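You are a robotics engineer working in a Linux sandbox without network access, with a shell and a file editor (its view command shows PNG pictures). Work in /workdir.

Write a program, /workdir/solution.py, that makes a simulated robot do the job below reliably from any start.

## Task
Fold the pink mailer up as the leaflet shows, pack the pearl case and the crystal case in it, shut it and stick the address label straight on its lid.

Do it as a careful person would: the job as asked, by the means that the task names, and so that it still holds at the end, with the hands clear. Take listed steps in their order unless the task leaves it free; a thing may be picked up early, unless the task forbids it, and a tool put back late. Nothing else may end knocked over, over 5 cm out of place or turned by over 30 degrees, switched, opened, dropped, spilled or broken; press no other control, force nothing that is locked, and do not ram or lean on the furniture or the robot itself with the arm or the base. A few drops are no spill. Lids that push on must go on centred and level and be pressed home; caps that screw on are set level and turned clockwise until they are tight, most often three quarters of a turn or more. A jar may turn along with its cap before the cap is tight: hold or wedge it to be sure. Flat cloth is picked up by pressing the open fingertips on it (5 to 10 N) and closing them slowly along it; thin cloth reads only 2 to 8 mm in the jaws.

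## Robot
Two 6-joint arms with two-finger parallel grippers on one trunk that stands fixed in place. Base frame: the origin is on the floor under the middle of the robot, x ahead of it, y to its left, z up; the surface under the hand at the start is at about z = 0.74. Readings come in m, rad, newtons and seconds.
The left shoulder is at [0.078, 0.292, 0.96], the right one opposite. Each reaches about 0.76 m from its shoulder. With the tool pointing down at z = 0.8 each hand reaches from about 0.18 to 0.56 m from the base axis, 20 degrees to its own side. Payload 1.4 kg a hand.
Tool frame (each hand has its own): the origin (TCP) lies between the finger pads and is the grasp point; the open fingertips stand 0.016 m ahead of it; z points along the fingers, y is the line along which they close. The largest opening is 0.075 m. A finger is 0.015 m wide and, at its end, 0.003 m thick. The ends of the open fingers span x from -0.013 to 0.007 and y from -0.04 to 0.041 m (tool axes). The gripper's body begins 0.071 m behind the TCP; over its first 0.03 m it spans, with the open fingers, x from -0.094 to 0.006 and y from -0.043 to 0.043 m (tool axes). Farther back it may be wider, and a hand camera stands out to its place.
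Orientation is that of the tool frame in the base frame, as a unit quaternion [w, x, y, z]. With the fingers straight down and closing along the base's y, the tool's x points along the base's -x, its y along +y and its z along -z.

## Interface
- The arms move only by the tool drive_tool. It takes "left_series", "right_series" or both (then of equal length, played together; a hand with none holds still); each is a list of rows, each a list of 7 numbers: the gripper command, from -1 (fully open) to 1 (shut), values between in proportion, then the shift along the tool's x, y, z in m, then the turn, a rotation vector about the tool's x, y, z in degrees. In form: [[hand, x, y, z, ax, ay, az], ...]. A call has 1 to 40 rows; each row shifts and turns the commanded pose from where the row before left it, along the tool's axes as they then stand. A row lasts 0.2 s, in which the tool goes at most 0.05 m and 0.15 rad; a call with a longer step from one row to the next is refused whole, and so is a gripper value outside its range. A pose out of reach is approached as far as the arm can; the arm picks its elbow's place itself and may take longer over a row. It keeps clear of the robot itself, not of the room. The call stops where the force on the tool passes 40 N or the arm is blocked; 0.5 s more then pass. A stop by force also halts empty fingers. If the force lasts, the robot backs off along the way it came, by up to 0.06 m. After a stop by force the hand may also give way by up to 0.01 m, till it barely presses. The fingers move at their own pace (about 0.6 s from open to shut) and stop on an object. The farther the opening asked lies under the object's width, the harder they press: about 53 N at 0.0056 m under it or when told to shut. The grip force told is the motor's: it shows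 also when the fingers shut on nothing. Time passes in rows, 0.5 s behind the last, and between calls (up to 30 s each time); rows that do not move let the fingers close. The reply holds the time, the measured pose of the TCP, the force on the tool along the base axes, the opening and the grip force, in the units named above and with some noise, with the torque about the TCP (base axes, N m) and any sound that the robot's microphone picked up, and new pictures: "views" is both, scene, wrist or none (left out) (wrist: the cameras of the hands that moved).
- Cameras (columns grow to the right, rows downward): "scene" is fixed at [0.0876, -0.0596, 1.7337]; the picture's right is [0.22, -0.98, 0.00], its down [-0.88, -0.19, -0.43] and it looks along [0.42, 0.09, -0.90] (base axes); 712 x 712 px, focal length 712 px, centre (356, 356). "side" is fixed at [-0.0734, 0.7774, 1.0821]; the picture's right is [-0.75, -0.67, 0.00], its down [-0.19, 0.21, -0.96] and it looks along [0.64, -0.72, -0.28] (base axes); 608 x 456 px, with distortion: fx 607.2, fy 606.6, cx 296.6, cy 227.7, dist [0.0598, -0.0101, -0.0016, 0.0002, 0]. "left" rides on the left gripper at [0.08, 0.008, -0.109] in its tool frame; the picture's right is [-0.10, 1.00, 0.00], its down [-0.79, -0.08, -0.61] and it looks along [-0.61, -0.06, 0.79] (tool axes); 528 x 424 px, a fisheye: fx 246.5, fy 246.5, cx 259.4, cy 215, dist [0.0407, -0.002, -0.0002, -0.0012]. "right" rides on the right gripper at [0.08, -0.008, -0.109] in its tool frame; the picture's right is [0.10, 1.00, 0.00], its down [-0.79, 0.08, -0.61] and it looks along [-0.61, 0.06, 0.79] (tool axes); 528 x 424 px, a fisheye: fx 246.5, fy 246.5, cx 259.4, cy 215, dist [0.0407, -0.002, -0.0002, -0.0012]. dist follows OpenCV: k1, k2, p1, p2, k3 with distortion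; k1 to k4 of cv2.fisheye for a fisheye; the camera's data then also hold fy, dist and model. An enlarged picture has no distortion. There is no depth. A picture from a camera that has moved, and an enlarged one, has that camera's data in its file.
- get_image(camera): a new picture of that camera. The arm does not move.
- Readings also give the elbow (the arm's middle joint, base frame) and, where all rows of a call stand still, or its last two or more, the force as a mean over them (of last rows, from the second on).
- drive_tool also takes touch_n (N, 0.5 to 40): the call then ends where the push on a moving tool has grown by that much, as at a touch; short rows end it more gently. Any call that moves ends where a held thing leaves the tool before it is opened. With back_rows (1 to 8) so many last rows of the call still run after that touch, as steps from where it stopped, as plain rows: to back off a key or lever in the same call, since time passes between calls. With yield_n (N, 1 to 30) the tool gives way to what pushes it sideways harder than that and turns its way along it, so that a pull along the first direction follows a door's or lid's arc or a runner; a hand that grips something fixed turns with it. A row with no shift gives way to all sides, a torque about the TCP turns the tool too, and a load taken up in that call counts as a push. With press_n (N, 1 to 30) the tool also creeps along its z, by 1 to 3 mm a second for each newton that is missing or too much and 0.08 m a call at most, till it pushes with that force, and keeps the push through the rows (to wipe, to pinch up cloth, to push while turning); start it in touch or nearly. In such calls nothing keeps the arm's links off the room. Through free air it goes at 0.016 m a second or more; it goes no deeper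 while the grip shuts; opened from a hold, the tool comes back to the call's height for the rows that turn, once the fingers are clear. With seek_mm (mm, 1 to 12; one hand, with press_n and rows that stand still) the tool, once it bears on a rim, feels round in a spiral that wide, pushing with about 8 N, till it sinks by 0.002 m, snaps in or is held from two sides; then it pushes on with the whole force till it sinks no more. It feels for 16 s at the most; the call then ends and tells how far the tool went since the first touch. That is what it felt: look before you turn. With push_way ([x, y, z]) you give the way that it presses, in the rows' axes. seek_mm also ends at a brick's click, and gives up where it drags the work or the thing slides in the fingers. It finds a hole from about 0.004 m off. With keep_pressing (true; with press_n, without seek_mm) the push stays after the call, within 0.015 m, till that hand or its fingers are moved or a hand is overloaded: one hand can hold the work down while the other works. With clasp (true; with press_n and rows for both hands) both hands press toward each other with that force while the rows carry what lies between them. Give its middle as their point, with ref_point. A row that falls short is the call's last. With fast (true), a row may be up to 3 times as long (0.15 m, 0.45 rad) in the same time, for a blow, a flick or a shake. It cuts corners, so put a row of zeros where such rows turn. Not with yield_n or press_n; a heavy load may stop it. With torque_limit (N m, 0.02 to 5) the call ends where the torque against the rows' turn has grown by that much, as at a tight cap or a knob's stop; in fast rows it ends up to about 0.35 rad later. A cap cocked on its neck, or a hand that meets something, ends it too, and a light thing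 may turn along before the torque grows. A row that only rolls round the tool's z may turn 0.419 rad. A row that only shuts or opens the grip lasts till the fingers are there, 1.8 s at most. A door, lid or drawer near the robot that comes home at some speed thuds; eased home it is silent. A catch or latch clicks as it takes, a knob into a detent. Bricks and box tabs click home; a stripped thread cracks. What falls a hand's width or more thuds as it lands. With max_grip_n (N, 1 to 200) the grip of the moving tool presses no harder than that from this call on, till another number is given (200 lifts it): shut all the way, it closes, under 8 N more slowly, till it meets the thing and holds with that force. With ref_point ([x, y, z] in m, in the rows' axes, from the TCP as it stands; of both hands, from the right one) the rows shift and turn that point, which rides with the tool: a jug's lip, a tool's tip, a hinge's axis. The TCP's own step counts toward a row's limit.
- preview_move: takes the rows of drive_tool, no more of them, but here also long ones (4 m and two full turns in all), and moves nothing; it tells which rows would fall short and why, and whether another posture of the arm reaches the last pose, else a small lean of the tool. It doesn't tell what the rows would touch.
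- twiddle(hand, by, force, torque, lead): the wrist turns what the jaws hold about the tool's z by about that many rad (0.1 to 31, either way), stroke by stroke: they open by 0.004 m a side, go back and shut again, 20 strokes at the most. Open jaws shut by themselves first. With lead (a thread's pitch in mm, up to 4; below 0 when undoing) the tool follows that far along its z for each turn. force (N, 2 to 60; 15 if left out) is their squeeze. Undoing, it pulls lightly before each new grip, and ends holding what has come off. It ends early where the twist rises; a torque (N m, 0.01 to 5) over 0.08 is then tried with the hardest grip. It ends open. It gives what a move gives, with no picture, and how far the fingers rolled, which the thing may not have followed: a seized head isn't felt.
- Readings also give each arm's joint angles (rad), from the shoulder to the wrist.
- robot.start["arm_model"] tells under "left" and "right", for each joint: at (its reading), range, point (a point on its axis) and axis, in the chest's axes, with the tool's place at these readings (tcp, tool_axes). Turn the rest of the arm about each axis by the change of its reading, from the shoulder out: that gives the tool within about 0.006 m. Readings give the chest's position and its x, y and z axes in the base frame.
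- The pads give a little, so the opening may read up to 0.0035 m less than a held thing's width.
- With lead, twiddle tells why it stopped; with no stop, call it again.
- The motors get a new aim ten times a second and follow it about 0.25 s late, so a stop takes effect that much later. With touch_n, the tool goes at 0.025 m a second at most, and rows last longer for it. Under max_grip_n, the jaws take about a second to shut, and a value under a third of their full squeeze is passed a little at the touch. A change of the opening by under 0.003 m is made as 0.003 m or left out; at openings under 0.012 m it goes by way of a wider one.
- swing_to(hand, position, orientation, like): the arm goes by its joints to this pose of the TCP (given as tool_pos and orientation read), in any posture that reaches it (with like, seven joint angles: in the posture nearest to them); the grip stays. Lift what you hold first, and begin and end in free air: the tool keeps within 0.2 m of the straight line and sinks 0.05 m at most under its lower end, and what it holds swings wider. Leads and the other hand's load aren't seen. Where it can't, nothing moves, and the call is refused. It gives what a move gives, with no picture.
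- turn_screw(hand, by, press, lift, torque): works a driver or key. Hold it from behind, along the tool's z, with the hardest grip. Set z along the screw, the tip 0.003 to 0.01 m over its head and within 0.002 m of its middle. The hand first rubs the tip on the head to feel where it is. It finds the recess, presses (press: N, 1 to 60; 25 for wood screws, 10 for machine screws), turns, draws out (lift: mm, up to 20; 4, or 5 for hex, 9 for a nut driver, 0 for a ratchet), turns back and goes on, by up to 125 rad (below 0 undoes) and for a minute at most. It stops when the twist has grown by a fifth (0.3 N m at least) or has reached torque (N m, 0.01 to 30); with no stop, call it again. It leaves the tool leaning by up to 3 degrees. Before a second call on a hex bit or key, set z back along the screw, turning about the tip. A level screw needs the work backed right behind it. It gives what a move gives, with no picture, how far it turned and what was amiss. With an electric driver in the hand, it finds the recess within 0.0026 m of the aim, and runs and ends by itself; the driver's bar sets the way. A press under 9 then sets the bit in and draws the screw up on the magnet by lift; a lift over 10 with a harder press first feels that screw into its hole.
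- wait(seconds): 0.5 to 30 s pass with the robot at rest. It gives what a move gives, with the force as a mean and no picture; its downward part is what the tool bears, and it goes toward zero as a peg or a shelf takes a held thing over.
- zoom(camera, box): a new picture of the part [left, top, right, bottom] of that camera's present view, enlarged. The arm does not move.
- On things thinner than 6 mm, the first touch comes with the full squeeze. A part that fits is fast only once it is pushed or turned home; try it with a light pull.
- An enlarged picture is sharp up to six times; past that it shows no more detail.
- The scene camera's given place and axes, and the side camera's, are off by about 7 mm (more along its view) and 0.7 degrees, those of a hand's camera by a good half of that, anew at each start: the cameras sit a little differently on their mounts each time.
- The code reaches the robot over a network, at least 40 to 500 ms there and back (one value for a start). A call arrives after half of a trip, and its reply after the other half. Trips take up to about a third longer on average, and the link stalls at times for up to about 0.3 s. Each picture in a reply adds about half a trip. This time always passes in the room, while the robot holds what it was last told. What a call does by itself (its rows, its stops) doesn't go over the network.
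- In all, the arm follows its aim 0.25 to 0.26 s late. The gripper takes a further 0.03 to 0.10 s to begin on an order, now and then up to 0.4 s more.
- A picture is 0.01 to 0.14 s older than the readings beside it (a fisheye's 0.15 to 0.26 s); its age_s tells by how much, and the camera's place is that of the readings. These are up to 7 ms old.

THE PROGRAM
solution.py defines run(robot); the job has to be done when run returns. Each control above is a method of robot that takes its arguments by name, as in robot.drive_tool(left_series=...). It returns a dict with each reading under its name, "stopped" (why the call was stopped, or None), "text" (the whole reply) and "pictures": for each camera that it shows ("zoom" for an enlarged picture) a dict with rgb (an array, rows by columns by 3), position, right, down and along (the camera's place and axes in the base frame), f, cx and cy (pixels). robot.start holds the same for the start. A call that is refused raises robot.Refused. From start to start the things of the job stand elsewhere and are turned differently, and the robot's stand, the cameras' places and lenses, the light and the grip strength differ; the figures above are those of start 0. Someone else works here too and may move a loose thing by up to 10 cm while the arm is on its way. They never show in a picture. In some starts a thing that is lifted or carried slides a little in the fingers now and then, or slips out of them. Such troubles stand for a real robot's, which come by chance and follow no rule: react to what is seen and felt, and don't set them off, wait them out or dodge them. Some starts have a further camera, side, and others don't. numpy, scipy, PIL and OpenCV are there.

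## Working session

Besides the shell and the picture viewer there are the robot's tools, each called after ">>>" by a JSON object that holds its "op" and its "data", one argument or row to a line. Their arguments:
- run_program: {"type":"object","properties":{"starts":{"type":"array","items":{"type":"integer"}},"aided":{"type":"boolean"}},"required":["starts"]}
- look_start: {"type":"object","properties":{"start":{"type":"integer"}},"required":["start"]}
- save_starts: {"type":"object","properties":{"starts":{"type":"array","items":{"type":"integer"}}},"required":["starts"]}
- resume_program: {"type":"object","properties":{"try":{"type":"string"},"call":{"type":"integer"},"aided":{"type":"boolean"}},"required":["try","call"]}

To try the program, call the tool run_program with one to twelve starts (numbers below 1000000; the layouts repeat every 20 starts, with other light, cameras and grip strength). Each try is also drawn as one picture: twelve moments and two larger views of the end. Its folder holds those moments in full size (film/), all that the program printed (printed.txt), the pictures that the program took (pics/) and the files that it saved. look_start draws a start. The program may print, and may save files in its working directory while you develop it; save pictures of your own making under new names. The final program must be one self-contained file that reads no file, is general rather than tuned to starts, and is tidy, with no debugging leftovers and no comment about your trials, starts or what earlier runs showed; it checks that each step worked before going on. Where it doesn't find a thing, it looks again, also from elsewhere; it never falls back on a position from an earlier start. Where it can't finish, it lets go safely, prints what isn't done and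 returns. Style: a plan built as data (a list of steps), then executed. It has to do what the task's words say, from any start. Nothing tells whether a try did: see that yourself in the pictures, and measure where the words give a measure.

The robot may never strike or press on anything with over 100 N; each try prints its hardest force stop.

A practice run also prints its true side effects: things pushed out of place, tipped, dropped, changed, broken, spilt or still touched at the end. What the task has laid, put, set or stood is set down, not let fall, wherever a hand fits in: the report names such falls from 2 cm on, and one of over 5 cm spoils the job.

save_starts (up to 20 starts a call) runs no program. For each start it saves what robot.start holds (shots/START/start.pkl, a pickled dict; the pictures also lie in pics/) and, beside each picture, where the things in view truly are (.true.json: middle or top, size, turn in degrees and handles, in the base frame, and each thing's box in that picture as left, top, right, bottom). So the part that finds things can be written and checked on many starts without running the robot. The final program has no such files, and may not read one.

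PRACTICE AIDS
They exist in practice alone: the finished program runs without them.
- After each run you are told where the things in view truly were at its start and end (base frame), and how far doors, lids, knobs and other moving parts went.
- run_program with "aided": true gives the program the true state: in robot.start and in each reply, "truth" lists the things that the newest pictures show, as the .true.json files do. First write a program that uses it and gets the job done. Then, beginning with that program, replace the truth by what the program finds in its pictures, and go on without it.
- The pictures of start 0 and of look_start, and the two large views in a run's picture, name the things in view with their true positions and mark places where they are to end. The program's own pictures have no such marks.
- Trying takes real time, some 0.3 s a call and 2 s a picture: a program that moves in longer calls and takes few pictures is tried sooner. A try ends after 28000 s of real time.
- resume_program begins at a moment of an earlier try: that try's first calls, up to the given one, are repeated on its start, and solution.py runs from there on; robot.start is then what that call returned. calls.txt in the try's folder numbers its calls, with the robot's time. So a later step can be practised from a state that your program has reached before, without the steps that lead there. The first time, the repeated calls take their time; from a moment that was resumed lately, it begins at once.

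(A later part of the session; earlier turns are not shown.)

```bash
cd /workdir/dev; cat m_moves.py
```

```text
# ---------------------------------------------------------------- moves, as data in a thing's own frame

Move = namedtuple('Move', 'verb hand aims options')
NONE = np.zeros(3)


def aim(point, axes, gap=0.0, finger=NONE, force=NONE, rows=1):
    """An aim given in mm. With `finger`, the point is for the fingertip on that side; `force` is what it pushes with."""
    offset = axes[:, 1] * np.sign(axes[:, 1] @ finger) * gap / 2000
    return Aim(np.asarray(point) / 1000 - offset, axes, gap / 1000, push(force, offset), rows)


def pointing(body, tilt=0.0, lean=0.0):
    """A stance in the mailer's frame; its directions are counted from the mailer's y, toward its left."""
    return stance(body + 90, tilt, lean + 90)


def approach(hand, goal, by='mailer'):
    """Through free air, round whatever is in the way; from there the hand's camera checks where this thing is."""
    return Move('approach', hand, [goal], {'by': by})


def go(hand, *aims, **options):
    """Straight from aim to aim."""
    return Move('go', hand, aims, options)


def leave(hand, *aims, **options):
    """Like go; then the hand is free and returns to its lookout."""
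    return Move('leave', hand, aims, options)


def spare(hand, *aims):
    """Aims that are not gone to, but for which there has to be room."""
    return Move('spare', hand, aims, {})


def held(hand, name, width):
    """The fingers should now have a thing of this width (mm) between them."""
    return Move('held', hand, (), {'name': name, 'width': width / 1000})


def bearing(hand):
    """The hand should now bear on something where it was aimed."""
    return Move('bearing', hand, (), {})


def keep(hand):
    """This hand's hold on the card is to outlast the step and any trouble."""
    return Move('keep', hand, (), {})


def expect(fact, otherwise):
    return Move('expect', None, (), {'fact': fact, 'otherwise': otherwise})


def hold(seconds=7):
    """A crease takes its set while it is held."""
    return Move('hold', None, (), {'seconds': seconds})


def look(**bent):
    """Find the mailer anew; the keywords tell which creases should have changed, and to what."""
    return Move('look', None, (), {'bent': {name.replace('_', ' '): angle for name, angle in bent.items()}})


def crease(name, along):
    """A point of a flat flap's crease, the way the flap runs from there, and its length."""
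    _, start, way, outline = PANELS[name]
    out = np.array([*way, 0.0])
    point = np.array([*start, 1.6]) + np.abs(np.cross(out, UP)) * along
    return point, out, ((np.array(outline) - start) @ way).max()


def if_small(deviation, most):
    """A felt deviation, or none if it is too large to be one, as when the moves are only rehearsed."""
    return deviation * (abs(deviation) < most)


def rest_angle(held):
    """Where a crease springs back to after it was held at this angle."""
    return 0.65 * (held - 12)


# ---------------------------------------------------------------- folding the tray

def flip(job, hand, name, along, body, most):
    """Lift a flat flap: one fingertip bears on the card inside the crease, the other on the flap's edge, and the hand rolls."""
    hinge, out, length = crease(name, along)
    press, squeezed = 13, 0.03

    def axes(angle):
        return turn(np.cross(out, UP), angle) @ pointing(body)

    def heel(height, force=0, rows=1):
        return aim(hinge + out * (length + 2.5) + (height - 1.6) * UP, axes(-2), length + 9.5, out, rows=rows)._replace(push=push(-force * UP))

    def toe(angle, force, opened=0, height=0, rows=1):
        span = inset * np.cos(np.radians(angle)) + np.sqrt(length ** 2 - (inset * np.sin(np.radians(angle))) ** 2) - angle / 30
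        one = aim(spot + height * UP, axes(angle), span + opened, -out, -force * UP, rows)
        return one if opened else one._replace(gap=squeezed)

    inset, spot = 4, hinge - 7 * out
    yield spare(hand, toe(most + 2, 0, 1))
    yield approach(hand, heel(60))
    yield go(hand, heel(4), rest=2, settle=True)
    yield go(hand, heel(0, rows=2), heel(0, press), rest=1)
    yield go(hand, Aim(gap=squeezed), rest=6, max_grip_n=10)
    inset += if_small(1000 * job.rig.gap(hand) - length - inset, 18)
    spot = hinge + out * (if_small((1000 * job.fingertip(hand) - hinge) @ out - (length - inset) / 2, 9) - inset)
    yield go(hand, *[toe(a, press) for a in (-1.5, 0, *np.linspace(2, most, most // 3))], rest=1)
    yield hold(5)
    yield go(hand, toe(most / 2, 0.6 * press), swing=0.08)
    yield leave(hand, toe(most / 2, 0, 10, 3, 3), toe(most / 2, 0, 10, 60), max_grip_n=200)


def sweep(job, hand, name, along, body, lean, gap, last, pin_at, pin_axes, force):
    """Get under a lifted flap and lay it over while the other hand pins the base: with the shut fingers, or with one finger's pad."""
    hinge, out, length = crease(name, along)
    axes, steep, thick = turn(np.cross(out, UP), -lean) @ pointing(body), (90 if gap else 101) - lean, 0.8 if gap else 2.5
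    first, rest, helper = np.clip(job.angles[name], 6, 90), rest_angle(last), OTHER[hand]

    def way(angle):
        return out * np.cos(np.radians(angle)) + UP * np.sin(np.radians(angle))

    def at(angle, off=0, force=0, height=0, rows=1):
        edge, face = hinge - PIVOT * UP + length * way(angle), max(angle, steep)
        depth = np.interp(angle, [35, 70], [min(length * way(first)[2] - gap / 25, 12), 12])
        return aim(edge - depth * way(face) - (thick + off) * way(face + 90) + height * UP, axes, gap, out, force * way(face + 90), rows)

    def pin(height, force=0, rows=1):
        return aim((*pin_at, height), pin_axes, force=-force * UP, rows=rows)

    yield approach(hand, at(first, 6, 0, 50))
    yield approach(helper, pin(85))
    yield go(helper, pin(6), pin(1.6, rows=2), pin(1.6, 14), rest=1)
    yield go(hand, at(first, 6), rest=1)
    yield go(hand, at(first, 0, force, rows=3), *[at(a, 0, force) for a in (*np.arange(first + 5, last, 5), last)], rest=2)
    yield hold()
    yield go(hand, *[at(a, 2) for a in np.linspace(last, rest - 5, 7)], at(rest - 5, 8), at(rest - 5, 10, 0, 55), rest=1)
    yield leave(helper, pin(1.6), pin(90))
    yield leave(hand)


def front_grip(hand, gap, height=0, force=0, rows=1):
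    """An aim on the raised front wall, near this hand's end of it."""
    side = SIDE[hand]
    point = on_panel('front', (side * 42, -76.6 - height, PIVOT), {'front': 90})
    return aim(point, pointing(side * 90, 32, -side * 90), gap, force=-force * UP, rows=rows)


def take_front(hand):
    yield approach(hand, front_grip(hand, 32, 55))
    yield go(hand, front_grip(hand, 32), rest=1)
    yield go(hand, front_grip(hand, 0), rest=2, max_grip_n=30)
    yield go(hand, front_grip(hand, 0, force=4))


def steady_front(job):
    """Have the left hand hold the front wall, for the lid's weight tips the blank while the back wall is half up."""
    if job.kept != 'left':
        yield from take_front('left')
        yield keep('left')
        yield look()


def release_front(hand):
    yield leave(hand, Aim(push=FREE), Aim(gap=0.024, rows=3), front_grip(hand, 24, 70))


def round_corner(hand, corner, inward, angle, off=0, force=0, rise=0, rows=1):
    """An aim that leads a flap round its upright crease at `corner` with one finger, the other one behind its wall."""
    side, c, s = SIDE[hand], np.cos(np.radians(angle)), np.sin(np.radians(angle))
    normal = -side * s * X + c * inward
    point = corner + side * (30 * c + 6) * X + (30 * s - 4 * np.clip(3 * c, 0, 1)) * inward + rise * UP - (1 + off) * normal
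    gap = min(60, (point - corner) @ inward + 1.3 + np.interp(angle, [90, 135], [14, 0])) if angle > 60 else 45
    return aim(point, pointing(side * 90, 38, -side * 90), gap, inward, force * normal, rows)


def fold_front_ear(job, hand):
    def at(*how, **more):
        return round_corner(hand, np.array([SIDE[hand] * 89.4, -54, 23]), Y, *how, **more)

    yield from take_front(OTHER[hand])
    yield approach(hand, at(0, 18, rise=55))
    yield go(hand, at(0, 18), rest=1)
    yield go(hand, *[at(a, 0, np.interp(a, [0, 110, 135], [0.4, 1, 0])) for a in range(0, 136, 9)], rest=1)
    yield go(hand, at(150, rows=2), at(163, rows=2)._replace(gap=0.012), rest=2)
    yield hold()
    yield go(hand, *[at(a, 1, rows=2) for a in (150, 130, 110, 95)], at(92, 6), at(92, 6, rise=50), rest=1)
    yield from release_front(OTHER[hand])
    yield leave(hand)


def ear_grip(wall, lean, gap, force=0, height=0, out=0, rows=1):
    """An aim on the right back ear, by which the right hand turns the back wall; `out` swings the ear outward."""
    point = on_panel('right back ear', (110.4, 78, PIVOT), {'back': wall, 'right back ear': 90 - out})
    return aim(point + height * UP, turn(UP, out) @ pointing(0, lean, 180), gap, force=-force * UP, rows=rows)


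def turn_back(first, last):
    yield approach('right', ear_grip(first, -8, 26, height=50))
    yield go('right', ear_grip(first, -8, 26), rest=1, settle=True)
    yield go('right', ear_grip(first, -8, 0), rest=3, max_grip_n=200)
    yield go('right', *[ear_grip(a, a - first - 8, 0, 3) for a in np.linspace(first, last, 13)], rest=2)


def lift_back(job):
    """The first part of the back wall's way, which is more than the wrist can turn at once."""
    first = job.angles['back']
    yield from steady_front(job)
    yield from turn_back(first, 66)
    yield hold()
    yield go('right', *[ear_grip(a, a - first - 8, 0, 1) for a in np.linspace(66, 35, 5)], rest=1)
    yield leave('right', ear_grip(35, 27 - first, 20, rows=3), ear_grip(35, 27 - first, 20, height=60))


def roll_side(job, hand):
    """Raise a side wall, roll its inner wall over the ears and press the tabs home."""
    side = SIDE[hand]

    def under(outer, top, inner, along, off):
        angles = np.radians(np.cumsum([outer, top, inner]))
        ways = np.c_[np.cos(angles), np.sin(angles)]
        return (92, PIVOT) + np.array([54.6, 5.8, along]) @ ways + off * ways[2, ::-1] * (1, -1)

    def rolling(point, tilt, gap):
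        axes = turn(Y, side * tilt) @ pointing(0, np.interp(tilt, [45, 62], [32, 20]), 180)
        return aim((side * point[0], 0, point[1]), axes, gap, -side * X)

    def pressing(spin, lean, tilt, gap, x, y, z, force=0):
        return aim((side * x + slid, y, z), turn(Y, side * tilt) @ pointing(side * spin, lean, 180), gap, side * X + Y, -force * UP)

    def roll(*stations, rest=1, **options):
        return go(hand, *[rolling(*s) for s in stations], step=0.007, swing=0.07, rest=rest, **options)

    def press(*stations, rest=1):
        return go(hand, *[pressing(*s) for s in stations], step=0.005, swing=0.06, rest=rest)

    yield approach(hand, rolling((212, 70), 45, 0))
    yield roll(((210, 7), 45, 0))
    yield roll(((196, 8), 45, 0), ((192, 22), 45, 0), ((185, 36), 45, 0), (under(22, 11, 31, 40, 2), 45, 20),
               (under(37, 17, 36, 38, 2), 45, 50), (under(55, 30, 40, 36, 1), 45, 50), ((76, 77), 45, 52))
    yield roll(((66, 62), 45, 44))
    yield roll(((64, 46), 36, 38), ((64, 38), 28, 34))
    yield roll(((70, 30), 14, 24))
    yield roll(((78, 28), 4, 15))
    yield roll(((85, 26), 0, 7), rest=3, max_grip_n=12)
    yield hold()
    slid = felt = if_small(1000 * job.fingertip(hand)[0] - side * 88, 9)
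    yield press((0, 32, 0, 14, 92.8, 0, 26), (0, 32, 0, 14, 92.8, 0, 42))
    yield press((20, 32, 3, 20, 95, 6, 46), (40, 30, 8, 30, 96, 14, 51))
    yield press((55, 28, 14, 40, 94.5, 23, 55), (70, 28, 22, 48, 93, 31, 57))
    for further, spin in ((1.5, 84), (4.5, 85), (7, 87), (-1, 84)):
        slid = felt + side * further    # the far fingertip climbs the wall's top, the near one swings the tabs out over their slots
        yield press((79, 28, 30, 50, 91, 37, 58.5, 0.5), (84, 28, 30, 50, 86, 38, 59.5, 1), (84, 28, 30, 50, 86, 38, 59.5, 4))
        yield press((80, 27, 14, 54, 87.5, 39, 59, 4), (78, 27, 3, 58, 88, 39, 59, 4), rest=2)
        yield press((spin - 4, 27, -4, 58, 88, 39, 59, 4), (spin, 27, -7, 58, 88, 39, 59, 4), rest=2)
        for force in (10, 15, 20):
            yield press((spin, 27, -7, 58, 88, 39, 58, force), rest=2)
            if latched(job, hand):
                yield press((spin, 27, -7, 58, 88, 39, 59, 2), (77, 27, -4, 58, 87, 39, 58))
                return (yield leave(hand, pressing(74, 27, 0, 58, 85, 36, 100), step=0.005))
        yield press((spin, 27, -7, 58, 88, 39, 59, 4), (80, 27, 14, 54, 87.5, 39, 59, 4))
    yield leave(hand, pressing(80, 27, 14, 54, 85, 36, 100), step=0.005)
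    yield look(**{f'{hand} outer': 51, f'{hand} top': 40, f'{hand} inner': 72})
    yield expect(latched(job, hand), f'the {hand} wall has not clicked home')


def latched(job, hand):
    """Whether a side wall's two tabs have been heard to click home."""
    return job.rig.clicks >= 2 + 2 * HANDS.index(hand)


def lock_left(job):
    """Stand the back wall up and keep it there till the left side wall has caught its ear."""
    if job.kept == 'right':
        lean = np.degrees(np.arccos(-job.busy['right'].axes[2, 2]))
    else:
        first = np.clip(job.angles['back'], 25, 83)
        lean = 83 - first
        yield from steady_front(job)
        yield from turn_back(first, 91)
        yield go('right', ear_grip(91, lean, 0, 6))
        yield keep('right')
        yield from release_front('left')
    yield go('right', ear_grip(91, lean, 0, 6, out=14), ear_grip(91, lean, 0, 6, out=27), rest=1)
    yield look(back=91, right_back_ear=63)
    if not latched(job, 'left'):
        yield from roll_side(job, 'left')
    yield go('right', *[ear_grip(91, lean, 0, 3, out=a) for a in (18, 9, 0, -8)], rest=1)
    last = ear_grip(91, lean, 16, out=-8, rows=3)
    yield leave('right', last, Aim(last.tip - 0.02 * last.axes[:, 2] + 0.065 * UP))


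def lock_right(job):
    def pin(height, force=0, rows=1):
        return aim((-74.7, 0, 58.1 + height), turn(Y, -62) @ pointing(-90), 40, force=-force * UP, rows=rows)

    def ears(x, height):
        return aim((x, 0, height), pointing(90, 38, -90), 44)

    yield approach('left', pin(35))
    yield go('left', pin(4), pin(-2, rows=2), pin(0, 10), rest=1)
    yield bearing('left')
    if job.angles['right outer'] < 20:      # an ear that stands out would stop the wall
        yield approach('right', ears(116, 70))
        yield go('right', ears(116, 22), ears(100, 22), ears(86, 22), rest=2)
        yield leave('right', ears(108, 22), ears(116, 70))
    yield from roll_side(job, 'right')
    yield leave('left', pin(0), pin(80))


# ---------------------------------------------------------------- folding the lid and shutting it

def fold_wing(job, hand, tight=23):
    side, helper = SIDE[hand], OTHER[hand]
    axes = pointing(-side * 90, 38, side * 90)

    def lid(gap, back, rows=1):
        return aim(np.array([-side * 45, 53.4, 128]) - back * axes[:, 2], axes, gap, rows=rows)

    def at(*how, **more):
        return round_corner(hand, np.array([side * 82.4, 53.4, 122]), -Y, *how, **more)

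    yield approach(helper, lid(36, 105))
    yield go(helper, lid(36, 0), rest=1, settle=True)
    yield go(helper, lid(0, 0), rest=2, max_grip_n=30)
    yield approach(hand, at(0, 10, rise=50))
    yield go(hand, at(0, 10), rest=1)
    yield go(hand, *[at(a, 0, np.interp(a, [0, 110, 135], [0.3, 1.5, 0])) for a in range(0, 136, 9)], rest=1)
    yield go(hand, aim((side * 40, 54.2, 122), at(0).axes, tight, Y, rows=4), rest=2)
    yield hold()
    yield leave(hand, *[at(a, 1, rows=2) for a in (135, 120, 105, 92, 82)], at(78, 6), at(78, 6, rise=45))
    yield leave(helper, lid(30, 0, 3), lid(30, 105))


def on_ridge(height, force=0, rows=1):
    """An aim for the left hand's upper fingertip on the locked left wall, where it pins the tray."""
    return aim((-88.5 - 0.7 * max(height - 5, 0), 0, 57 + height), turn(Y, -35) @ pointing(0), 12, X, -force * UP, rows)


def pin_ridge():
    yield approach('left', on_ridge(43))
    yield go('left', on_ridge(5), rest=1, settle=True)
    yield go('left', on_ridge(-3.5, rows=3), on_ridge(-2, 5, 2), on_ridge(0, 18), rest=1)
    yield bearing('left')


def unpin_ridge():
    yield leave('left', on_ridge(0), on_ridge(63))


def fold_tuck(job):
    """Pinch the tuck flap down to its crease and turn it while the lid leans back."""
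    def at(lid, tuck, gap, along=9, aside=0, rows=1):
        point = on_panel('tuck', (25 + aside, 207.3 + along, PIVOT), {'back': 89.4, 'lid': lid, 'tuck': tuck})
        return aim(point, turn(X, lid + tuck) @ pointing(90, 20, -90), gap, rows=rows)

    lid, tuck = job.angles['lid'], job.angles['tuck']
    yield from pin_ridge()
    yield approach('right', at(lid, tuck, 36, 20, 95))
    yield go('right', at(lid, tuck, 36, 20), at(lid, tuck, 36), rest=1, settle=True)
    yield go('right', at(lid, tuck, 0), rest=2, max_grip_n=40)
    yield go('right', *[at(*stage) for stage in np.linspace((lid, tuck, 0, 9), (-30, 106, 0, 5), 18)], rest=1)
    yield hold()
    yield leave('right', *[at(*stage) for stage in np.linspace((-30, 106, 0, 5), (-9, 58, 0, 5), 6)],
                at(-9, 58, 24, 5, rows=3), at(-9, 58, 24, 40, 20), at(-9, 58, 24, 45, 100))
    yield from unpin_ridge()


def shut(job):
    """Bring the lid down with the far fingertip while the near one curls the tuck flap in behind the front wall."""
    def on(panel, along, lid, tuck=0):
        return on_panel(panel, (25, PANELS[panel][1][1] + along, 0), {'back': 91, 'lid': lid, 'tuck': tuck})

    def spanning(lid, along, near, force=NONE, rows=1):
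        far = on('lid', along, lid)
        span = far - near
        load = 110 * np.radians(0.5 * lid + 10) * (lid > 0) / along * turn(X, lid) @ -Y
        axes = turn(X, np.degrees(np.arctan2(span[2], span[1]))) @ pointing(90, 10, -90)
        return aim((far + near) / 2 + UP, axes, min(np.linalg.norm(span), 75), rows=rows)._replace(
            push=push(load, span / 2000) + push(force, -span / 2000))

    def both(lid, tuck, along, out):
        return spanning(lid, along, on('tuck', out, lid, tuck), 87 * np.radians(max(tuck - 62, 0)) / out * turn(X, lid + tuck) @ -Y)

    def one(lid, along, lean=0, gap=75, rows=1):
        return spanning(lid, along, on('lid', along, lid) - gap * (turn(X, lean) @ Y), rows=rows)

    def slowly(*aims, step=0.004):
        return go('right', *aims, step=step, rest=2)

    begin, end = one(np.clip(job.angles['lid'], -15, 0) - 21, 88), one(90, 80)
    yield from pin_ridge()
    yield approach('right', begin._replace(tip=begin.tip + (0.11, 0, 0.035)))
    yield slowly(begin._replace(tip=begin.tip + 0.035 * UP), begin, step=0.03)
    yield slowly(*[one(a, np.interp(a, [-15, 45], [80, 72]), np.interp(a, [0, 45], [0, -18])) for a in range(-15, 46, 5)], step=0.01)
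    yield slowly(one(45, 72, -18, 54, 3), both(45, 62, 70, 35), step=0.006)
    yield slowly(*[both(*stage) for stage in np.linspace((45, 62, 70, 35), (47, 120, 67, 33), 11)[1:]], step=0.006)
    yield slowly(both(60, 117, 67, 31))
    yield slowly(both(66, 115, 67, 30))
    yield slowly(both(75, 112, 67, 28))
    yield slowly(one(76, 68, 25, 36), one(76, 68, 8, 36))
    yield slowly(one(77, 70, 5, 50), one(78, 76, 3, 72))
    yield slowly(one(85, 80), end)
    for force in (3, 6):
        yield slowly(end._replace(push=push(-force * UP, 0.0375 * Y)))
    yield leave('right', end._replace(push=FREE), Aim(end.tip + 0.07 * UP), step=0.01)
    yield from unpin_ridge()
```

```bash
cd /workdir/dev; cat n_cases.py; sed -n 1,300p p_job.py
```

```text
# ---------------------------------------------------------------- the cases

Grip = namedtuple('Grip', 'hand body lean width')
PACKING_LEAN = 35
CARRY = 85      # height at which a case passes over the tray's walls, mm


def grips(name, leans, across_length=False):
    """Ways to hold a case by two sides, with the hand leaning along them."""
    length, width, _ = np.array(CASES[name]) * 1000
    bodies = {0: width, 180: width} | ({90: length, -90: length} if across_length and length < 60 else {})
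    return [Grip(hand, body, lean, size) for lean in leans for hand in HANDS for body, size in bodies.items()]


def on_case(grip, height, opened=None, force=0, rows=1):
    gap = 0 if opened is None else min(grip.width + opened, 75)
    return aim((0, 0, 5 + height), stance(grip.body, grip.lean, grip.body + 180), gap, force=-force * UP, rows=rows)


def take(name, grip, floor=0):
    yield approach(grip.hand, on_case(grip, floor + 70, 22), name)
    yield go(grip.hand, on_case(grip, floor + 18, 22), rest=1, settle=True)
    yield go(grip.hand, on_case(grip, floor, 22), rest=2)
    yield go(grip.hand, on_case(grip, floor), rest=3, max_grip_n=45)
    yield held(grip.hand, name, grip.width)
    yield go(grip.hand, on_case(grip, floor + 20), on_case(grip, CARRY), step=0.02)


def put(name, grip, floor=0):
    yield approach(grip.hand, on_case(grip, CARRY), 'mailer' if floor else None)
    yield go(grip.hand, on_case(grip, floor + 10), step=0.015, rest=1, settle=True)
    yield held(grip.hand, name, grip.width)
    yield go(grip.hand, on_case(grip, floor, rows=2), on_case(grip, floor, force=2), rest=2)
    yield leave(grip.hand, on_case(grip, floor), on_case(grip, floor, 9, rows=4), on_case(grip, floor + 20, 9), on_case(grip, 95, 9), step=0.02)


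# ---------------------------------------------------------------- the label

Pinch = namedtuple('Pinch', 'hand side tilt roll')      # the side that the gripper's body is on, and how the hand leans
PINCHES = [Pinch(hand, side, tilt, roll) for roll in (0, 20, 40, 60) for tilt in (35, 28, 22) for side in (1, -1) for hand in HANDS]
LID_TOP = 54.5
LABEL_AT = (20, 2.5)    # where the leaflet shows the label's middle on the lid, mm


def pinching(pinch, tilt):
    """The hand's axes with the label running out of the fingers along y and downward."""
    return pointing(pinch.side * 90, tilt, 180) @ turn(Y, pinch.roll)


def on_feeder(pinch, along, height, gap=0, rows=1):
    """An aim for the lower fingertip, from the label's overhanging end."""
    return aim((0, along - 500 * LABEL[1], 1000 * FEEDER[2] + height), pinching(pinch, pinch.tilt), gap, -Y, rows=rows)


def peel(pinch):
    """Scoop up the end that overhangs the feeder, and draw the label off."""
    def at(*how):
        return on_feeder(pinch, *how)

    def scooping(*stages, **options):
        return go(pinch.hand, *[at(8 + 7 * t, -12 + 14 * t, 30 * (1 - t), 2) for t in stages], step=0.005, rest=2, **options)

    yield approach(pinch.hand, at(-25, 30, 30), 'label')
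    yield go(pinch.hand, at(-8, -12, 30), rest=1, settle=True)
    yield go(pinch.hand, at(7.5, -12, 30), step=0.005, rest=2)
    yield scooping(0.15, 0.3, 0.45, 0.6)
    yield scooping(0.8, 1, max_grip_n=30)
    yield held(pinch.hand, 'label', 0)
    yield go(pinch.hand, at(19, 15), at(28, 35), at(35, 60), at(35, 90), step=0.005, rest=1)


def put_back(pinch):
    stages = [(35, 90), (35, 60), (28, 35), (19, 15), (15, 2), (15, 2, 10, 3), (0, 0, 10), (-8, 30, 10)]
    yield approach(pinch.hand, on_feeder(pinch, *stages[0]), None)
    yield leave(pinch.hand, *[on_feeder(pinch, *stage) for stage in stages], step=0.005)


def stick(pinch):
    """Lay the label down from its far end on, hold it there with the other hand and slip the fingers out."""
    hand, helper, reach = pinch.hand, OTHER[pinch.hand], 59.5

    def at(angle, gap=0, back=0, height=0, rows=1):
        end = np.array([LABEL_AT[0], LABEL_AT[1] + 33, LID_TOP])
        return aim(end + turn(X, -angle) @ (-reach * Y) - back * Y + height * UP, pinching(pinch, 50), gap, -Y, rows=rows)

    def pin(height, force=0, rows=1):
        axes = pointing(SIDE[helper] * 90, 30, -SIDE[helper] * 90)
        return aim((LABEL_AT[0], LABEL_AT[1] + 14, LID_TOP + height), axes, force=-force * UP, rows=rows)

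    yield approach(hand, at(43, height=45))
    yield go(hand, at(43, height=8), rest=1, settle=True)
    yield go(hand, at(40), step=0.005, rest=2)
    yield go(hand, *[at(a) for a in np.linspace(40, 5, 8)], step=0.005, rest=2)
    yield approach(helper, pin(60))
    yield go(helper, pin(6), rest=1)
    yield go(helper, pin(0), pin(0, 5), step=0.005, rest=2)
    yield go(hand, at(5, 10, rows=3), at(5, 10, 12, 1), at(5, 10, 30, 1), step=0.005, rest=1)
    yield leave(hand, at(5, 10, 45, 10), at(5, 10, 45, 60), step=0.01)
    yield leave(helper, pin(0), pin(60))


def smooth(hand, middle):
    """Press the label on all along."""
    def at(along, height, force=0, rows=1):
        return aim((middle[0], middle[1] + along, LID_TOP + height), pointing(0), 36, force=-force * UP, rows=rows)

    yield approach(hand, at(30, 60))
    for along in (30, 15, 0, -15, -30):
        yield go(hand, at(along, 8), at(along, 0), at(along, 0, 6, 2), Aim(rows=2), at(along, 0), at(along, 8), step=0.01)
    yield leave(hand, at(-30, 60))


# ---------------------------------------------------------------- carrying moves out

TRAY_FLOOR = (0.16, 0.1, 0.02)     # where a case is clear of the wings and the tuck flap
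APART = 0.02        # the two wrists have to keep this far apart, m
AMPLE = 0.014       # more room than this is no better, m
STATIONS = np.array([(x, y, yaw) for x in np.arange(0.27, 0.45, 0.01) for y in np.arange(-0.14, 0.15, 0.02)
                     for yaw in range(-138, -47, 6)])
SPOTS = np.array([(x, y, 0) for x in np.arange(0.25, 0.66, 0.025) for y in np.arange(-0.55, 0.56, 0.025)])
AROUND = np.mgrid[-0.27:0.271:0.005, -0.27:0.271:0.005].reshape(2, -1).T
BEARINGS = [(0, 0, 0), (60, 0, 0), (-70, 0, 0), (0, 20, 180), (0, 15, 90), (-70, 15, 0)]    # body, tilt and lean of a left hand that slides things
FOLLOWING = 0.62    # the share of the fingertips' way that a thing under them follows
POSTS = [(0.35, 0.25, 0), (0.30, 0.42, 70), (0.42, 0.19, 0), (0.30, 0.17, -50)]    # where the left hand looks round from: x, y, body
DETOURS = list(product((0, -0.07, -0.15, 0.06), (0, 0.08, 0.16), (0, 0.05, 0.11)))


def rehearse(moves, before=()):
    """The poses that moves lead each hand through, and those that the two hands have at once: [{hand: (tips, axes, gaps)}]."""
    def unlike(a, b):
        return np.linalg.norm(a.tip - b.tip) + 0.1 * np.linalg.norm(a.axes - b.axes) + abs(a.gap - b.gap)

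    now, kept = dict(before), {}
    for verb, hand, aims, _ in moves:
        for i, one in enumerate(aims, 1):
            now[hand] = completed(one, now.get(hand, one))
            for hands, least in (((hand,), 0.002 if i == len(aims) else 0.01), (HANDS, 0.025)):
                if now.keys() >= set(hands) and all(sum(unlike(now[h], old[h]) for h in hands) > least for old in kept.setdefault(hands, [])):
                    kept[hands].append(dict(now))
        if verb in ('leave', 'spare'):
            now.pop(hand, None)
    return [{h: [np.array([old[h][i] for old in frames]) for i in range(3)] for h in hands} for hands, frames in kept.items()]


def differing(a, b):
    """About how far (m) the mailer's rim moves between two poses."""
    return np.linalg.norm((a - b)[..., :2], axis=-1) + 0.002 * np.abs(wrap((a - b)[..., 2]))


def moved(one, pose):
    """An aim of a thing's own frame in the base frame."""
    origin, axes = placed(pose)
    changes = {'tip': lambda v: origin + axes @ v, 'axes': lambda v: axes @ v, 'push': lambda v: np.r_[axes @ v[:3], axes @ v[3:]]}
    return one._replace(**{key: change(getattr(one, key)) for key, change in changes.items() if getattr(one, key) is not None})


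class Job:
    """What is known about the things, and the means to move among them."""

    def __init__(self, robot):
        self.rig = Rig(robot)
        self.poses = {}
        self.angles = dict.fromkeys(list(PANELS)[1:], 0.0)
        self.packed = set()
        self.room = None
        self.busy = {}      # the hands that touch something, with their last aims in that thing's frame
        self.kept = None    # the one of them that must not let go
        self.carried = {}   # what each hand carries
        self.pinch = None
        self.working = []   # the creases that the present step bends

    def fingertip(self, hand):
        """Where a hand is in the mailer's frame."""
        origin, axes = placed(self.poses['mailer'])
        return axes.T @ (self.rig.where(hand)[0] - origin)

    def blocks(self, but=None):
        """The cases that lie on the table."""
        return {name: Block(self.poses[name], size) for name, size in CASES.items()
                if name not in (but, *self.packed, *self.carried.values())}

    def state(self):
        return np.r_[self.poses['mailer'], [self.angles[name] for name in CREASES]]

    def card(self):
        return cKDTree(in_room(self.poses['mailer'], card_points(self.angles)))

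    def lookout(self, hand):
        return Aim(np.array([0.36 - SIGN[hand] * 0.04, np.clip(self.poses['mailer'][1], -0.1, 0.1) + SIGN[hand] * 0.25, 0.93]),
                   stance(0, 6, 180), 0.0 if hand in self.carried else OPENING)

    def leeway(self, hand, tips, axes, gaps, blocks=(), card=None):
        """By how much (m) each of these poses of a hand is within reach and clear of everything."""
        arm = self.rig.arms[hand]
        postures = arm.read_at(tips, axes)
        balls = hull(tips, axes, gaps)
        clear = np.fmin(self.room.clearance(balls), from_blocks(BEAM[:1], hull(*arm.pose(postures), gaps))) - 0.005
        clear = np.minimum(clear, from_blocks(blocks, balls))
        if card:
            clear = np.minimum(clear, card.query(balls, distance_upper_bound=0.08)[0])
        ends = balls[..., FINGERTIPS, :]
        footing = np.where(ends[..., 2] < TABLE + 0.008, on_map(self.room.top, ends) - 0.006, 1.0)
        barred = [np.linalg.norm(tips - bad.tip, axis=-1) + 0.06 * np.linalg.norm(axes - bad.axes, axis=(-2, -1)) - 0.02 for bad in self.rig.barred[hand]]
        return np.min([(clear - BALLS).min(-1), footing.min(-1), 0.25 * (arm.margin(postures) - 0.04), *barred], 0)

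    def slack(self, rehearsal, poses, blocks=(), card=None):
        """The least leeway of rehearsed moves, for each pose of the thing that they are meant for."""
        least = np.full(len(poses), 1.0)
        for part in sorted(rehearsal, key=len):
            hopeful = least > -0.01
            turns = placed(poses[hopeful])[1][:, None]
            there = {hand: (in_room(poses[hopeful], tips), turns @ axes, gaps) for hand, (tips, axes, gaps) in part.items()}
            room = AMPLE + 4 * (apart(self.rig.arms, there) - APART) if len(part) == 2 else self.leeway(*part, *next(iter(there.values())), blocks, card)
            least[hopeful] = np.minimum(least[hopeful], room.min(1, initial=1.0))
        return least

    def perform(self, moves, thing='mailer'):
        for verb, hand, aims, options in (move for move in moves if move.verb != 'spare'):
            for one in aims:
                self.busy[hand] = completed(one, self.busy.get(hand, one))
            arguments = [hand, [moved(one, self.poses[thing]) for one in aims]] if hand else []
            getattr(self, verb)(*arguments, **options)

    def swing(self, hand, goal, rest=0):
        """Take the freest of many ways to the goal."""
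        rig, card, blocks, other = self.rig, self.card(), self.blocks().values(), self.rig.aim[OTHER[hand]]
        rig.correct(hand, -rig.arms[hand].shift)
        tips, axes = rig.arms[hand].arc(rig.aim[hand][:2], goal[:2], 0.04)
        if np.isnan(tips).any():
            rig.bar(hand, goal)
        bump = np.sin(np.linspace(0, np.pi, len(tips) + 1)[1:, None])
        ways = np.array([tips + np.minimum(steep * bump, 1) * detour * [1, SIGN[hand], 1] for steep in (2, 1) for detour in DETOURS])
        turns = np.broadcast_to(axes, ways.shape + (3,))
        room = np.minimum(self.leeway(hand, ways, turns, goal.gap, blocks, card),
                          apart(rig.arms, {hand: (ways, turns, goal.gap), OTHER[hand]: other[:3]}) - APART)
        if hand in self.carried:
            room = np.minimum(room, card.query(ways, distance_upper_bound=0.08)[0] - 0.04)
        strain = np.clip(0.02 - rig.arms[hand].margin(rig.arms[hand].read_at(ways, turns)), 0, None)
        best = np.argmin((np.clip(AMPLE - room, 0, None) ** 2 + 10 * strain).sum(1) + 2e-4 * np.abs(ways - tips).max(1).sum(1))
        log_way(hand, room[best], best)
        way = [Aim(tip, turned, goal.gap, FREE) for tip, turned in zip(ways[best], axes)]
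        rig.travel({hand: way[(len(way) - 1) % 2::2]}, rest=rest, carrying=hand in self.carried)

    def withdraw(self, hand):
        if hand not in self.busy and np.linalg.norm(self.rig.aim[hand].tip - self.lookout(hand).tip) > 0.05:
            self.swing(hand, self.lookout(hand), rest=2)

    def approach(self, hand, aims, by):
        self.withdraw(OTHER[hand])
        self.swing(hand, aims[0], rest=2)
        if by:
            self.glance(hand, by)

    def play(self, ways, **options):
        stop = self.rig.play(ways, carrying=bool(self.carried.keys() & ways.keys()), **options)
        if stop:
            raise Trouble(f'a hand was stopped: {stop}')

    def go(self, hand, aims, settle=False, **options):
        self.play({hand: aims}, **options)
        if settle:
            self.rig.settle(hand)

    def leave(self, hand, aims, **options):
        self.carried.pop(hand, None)
        if aims:
            self.go(hand, aims, **options)
        self.busy.pop(hand, None)
        self.kept = None if self.kept == hand else self.kept
        self.swing(hand, self.lookout(hand), rest=2)

    def expect(self, fact, otherwise):
        if not fact:
            raise Trouble(otherwise)

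    def bearing(self, hand, _):
        self.expect(np.linalg.norm(self.rig.where(hand)[0] - self.rig.aim[hand].tip) < 0.014, f'the {hand} hand has missed its hold')

    def keep(self, hand, _):
        self.expect(self.holds(hand, CARD), 'the card is not in the fingers')
        self.kept = hand

    def hold(self, seconds):
        self.rig.call('wait', seconds=seconds)

    def holds(self, hand, width):
        return -np.interp(width, [0.002, 0.04], [0.001, 0.007]) < self.rig.gap(hand) - width < 0.003

    def held(self, hand, _, name, width):
        self.expect(self.holds(hand, width), f'the {name} is not in the fingers')
        self.carried[hand] = name

    def recover(self):
        """Let go of whatever the hands touch, but not of the label, and draw them back."""
        if self.kept and not self.holds(self.kept, CARD):
            self.kept = None
        for hand in sorted(self.busy.keys() - {self.kept}, key=self.rig.gap, reverse=True):
            now = self.rig.aim[hand]
            gap = 0.0 if self.carried.get(hand) == 'label' else min(max(self.rig.gap(hand), now.gap) + 0.012, OPENING)
            ways = now.tip + np.array([(0.045, 0.035), (0.045, 0), (0, 0.035), (0.015, 0)]) @ [UP, -now.axes[:, 2]]
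            clear = ways[np.argmax(np.minimum(self.leeway(hand, ways, np.array([now.axes] * 4), gap), 0.005))]
            self.rig.play({hand: [Aim(push=FREE), Aim(gap=gap, rows=3), Aim(clear)]}, step=0.015, max_grip_n=200 if gap else 30)
            if gap:
                self.carried.pop(hand, None)
            del self.busy[hand]
            self.withdraw(hand)

    # ------------------------------------------------------------ looking

    def glance(self, hand, name):
        """Check from close by that a thing is still in its place, and learn how far the hand is off there."""
        view, pose, tip = self.rig.see(hand), self.poses[name], self.rig.aim[hand].tip
        if name == 'mailer':
            edges, kind = card_edges([view], self.state()), OF_CARD
        elif name == 'label':
            edges, kind = label_edges([view], pose, FEEDER[2]), OF_LABEL
        else:
            edges, kind = case_edges([view], name, pose, self.state()), OF_BLOCK
        shift, share = seeming_shift(view, edges[0], kind, tip)
        log_glance(self, hand, name, view, shift, share)
        if share < 0.35 or np.linalg.norm(shift) > (0.015 if share > 0.6 else 0.008):
            raise Trouble(f'the {name} is not where it was')
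        self.rig.correct(hand, -shift)

    def close_views(self):
        """What the free hands' cameras and the fixed ones show of the mailer."""
        free = [hand for hand in HANDS if hand not in self.busy]
        for hand in free:
            self.withdraw(hand)
        points = in_room(self.poses['mailer'], card_points(self.angles, True))
        return [view for view in [self.rig.see(hand) for hand in free] + [self.rig.see(name, points, 20) for name in self.rig.fixed] if view]

    def look_round(self):
        """More and more views of the whole table, from one post after another."""
        free, views = [hand for hand in HANDS if hand not in self.busy], []
        for x, y, body in POSTS:
            posts = {hand: self.lookout(hand)._replace(tip=np.array([x, SIGN[hand] * y, 0.98]), axes=stance(SIGN[hand] * body, 10, 180)) for hand in free}
            self.rig.travel({hand: self.rig.direct(hand, post) for hand, post in posts.items()}, rest=2)
            views += [self.rig.see(name) for name in (*free, *self.rig.fixed)]
            yield views

    def look(self, bent=None):
        """Find the mailer anew; `bent` tells which creases should have changed, and to what."""
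        bent, before, pose = bent or {}, dict(self.angles), self.poses['mailer']
        raised = [name for name in CREASES if name in bent or abs(before[name]) > 4]
        self.angles.update(bent)
        for views in chain([self.close_views()], self.look_round()):
            fits = [find_card(views[-6:], pose, self.angles, bent)]
            if any(abs(before[name] - angle) > 20 for name, angle in bent.items()):
                fits += [fit for fit in [find_card(views[-6:], pose, before, bent)] if fit[2] > fits[0][2] + 0.05]
            if fits[-1][2] < 0.68:
                fits += [find_card(views[-6:], start, before, raised) for start in (pose, pink_middle(views, pose, before))]
            found, angles, share = max(fits, key=lambda fit: fit[2])
            log_look(self, views[-6:], bent, found, angles, share)
            if share > 0.58:
                self.poses['mailer'], self.angles = found, angles
                return views
        raise Trouble('the mailer is not to be seen')

    def locate(self, *names, least=1):
        """Find cases or the label anew, from at least so many posts."""
        missing = set(names)
        for count, views in enumerate(self.look_round(), 1):
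            for name in sorted(missing) if count >= least else ():
                pose, share = find_label(views) if name == 'label' else find_case(views, name, self.state())
                log_locate(self, views, name, pose, share)
                if share > (0.7 if count < len(POSTS) else 0.5):
                    self.poses[name] = pose
                    missing.remove(name)
            if not missing:
                return views
        raise Trouble(f'the {missing.pop()} is not to be seen')

    # ------------------------------------------------------------ making room for a step

    def lying(self, poses, blocks=()):
        """By how much the mailer, folded as it is, would keep clear of things and on the table at these poses."""
        points = np.vstack([card_points(self.angles, True), card_points(self.angles)])
        points = in_room(poses, points[np.unique((points / 0.015).round(), axis=0, return_index=True)[1]])
        base = in_room(poses, card_points({}, True)[:4])
        clear = np.minimum(self.room.clearance(points), from_blocks(blocks, points))
        return np.minimum(clear.min(-1) - 0.002, on_map(self.room.top, base).min(-1) + 0.015)

    def rating(self, aims, poses, blocks=()):
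        rating = self.lying(poses, blocks)
        fit = rating > min(-0.005, np.median(rating))
        if fit.any():
            rating[fit] = np.minimum(rating[fit], self.slack(aims, poses[fit], blocks))
        return np.where(fit, np.minimum(rating, AMPLE), -1.0)

    def route(self, goal):
        """Poses that lead the mailer to the goal, bulging as far as it takes to pass things by."""
        start, middle = self.poses['mailer'], np.array([[0, 0.043, 0]])
        spin = wrap(goal[2] - start[2])
        ends = in_room(np.array([start, goal]), middle)[:, 0]
        t = np.linspace(0, 1, int(max(abs(spin) / 5, np.linalg.norm(ends[1] - ends[0]) / 0.012)) + 3)[:, None]
        turned = start * UP + t * spin * UP
        straight = turned + ends[0] + t * (ends[1] - ends[0]) - in_room(turned, middle)[:, 0]
        bulges = np.array([(x, y, 0) for x in np.arange(-0.08, 0.09, 0.02) for y in np.arange(-0.08, 0.09, 0.02)])
        routes = straight + np.sin(np.pi * t) * bulges[:, None]
        cost = (np.clip(0.018 - self.lying(routes), 0, None) ** 2).mean(1) + 2e-4 * np.linalg.norm(bulges, axis=1)
        return routes[cost.argmin()]

    def make_room(self, moves):
        """Shift the mailer, and any case that is in the way, till the moves can be made."""
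        aims, stations = rehearse(moves, self.busy), STATIONS
        for _ in range(16):
            here, blocks = self.poses['mailer'], self.blocks()
            if self.rating(aims, here[None], blocks.values())[0] >= 0:
                return
```

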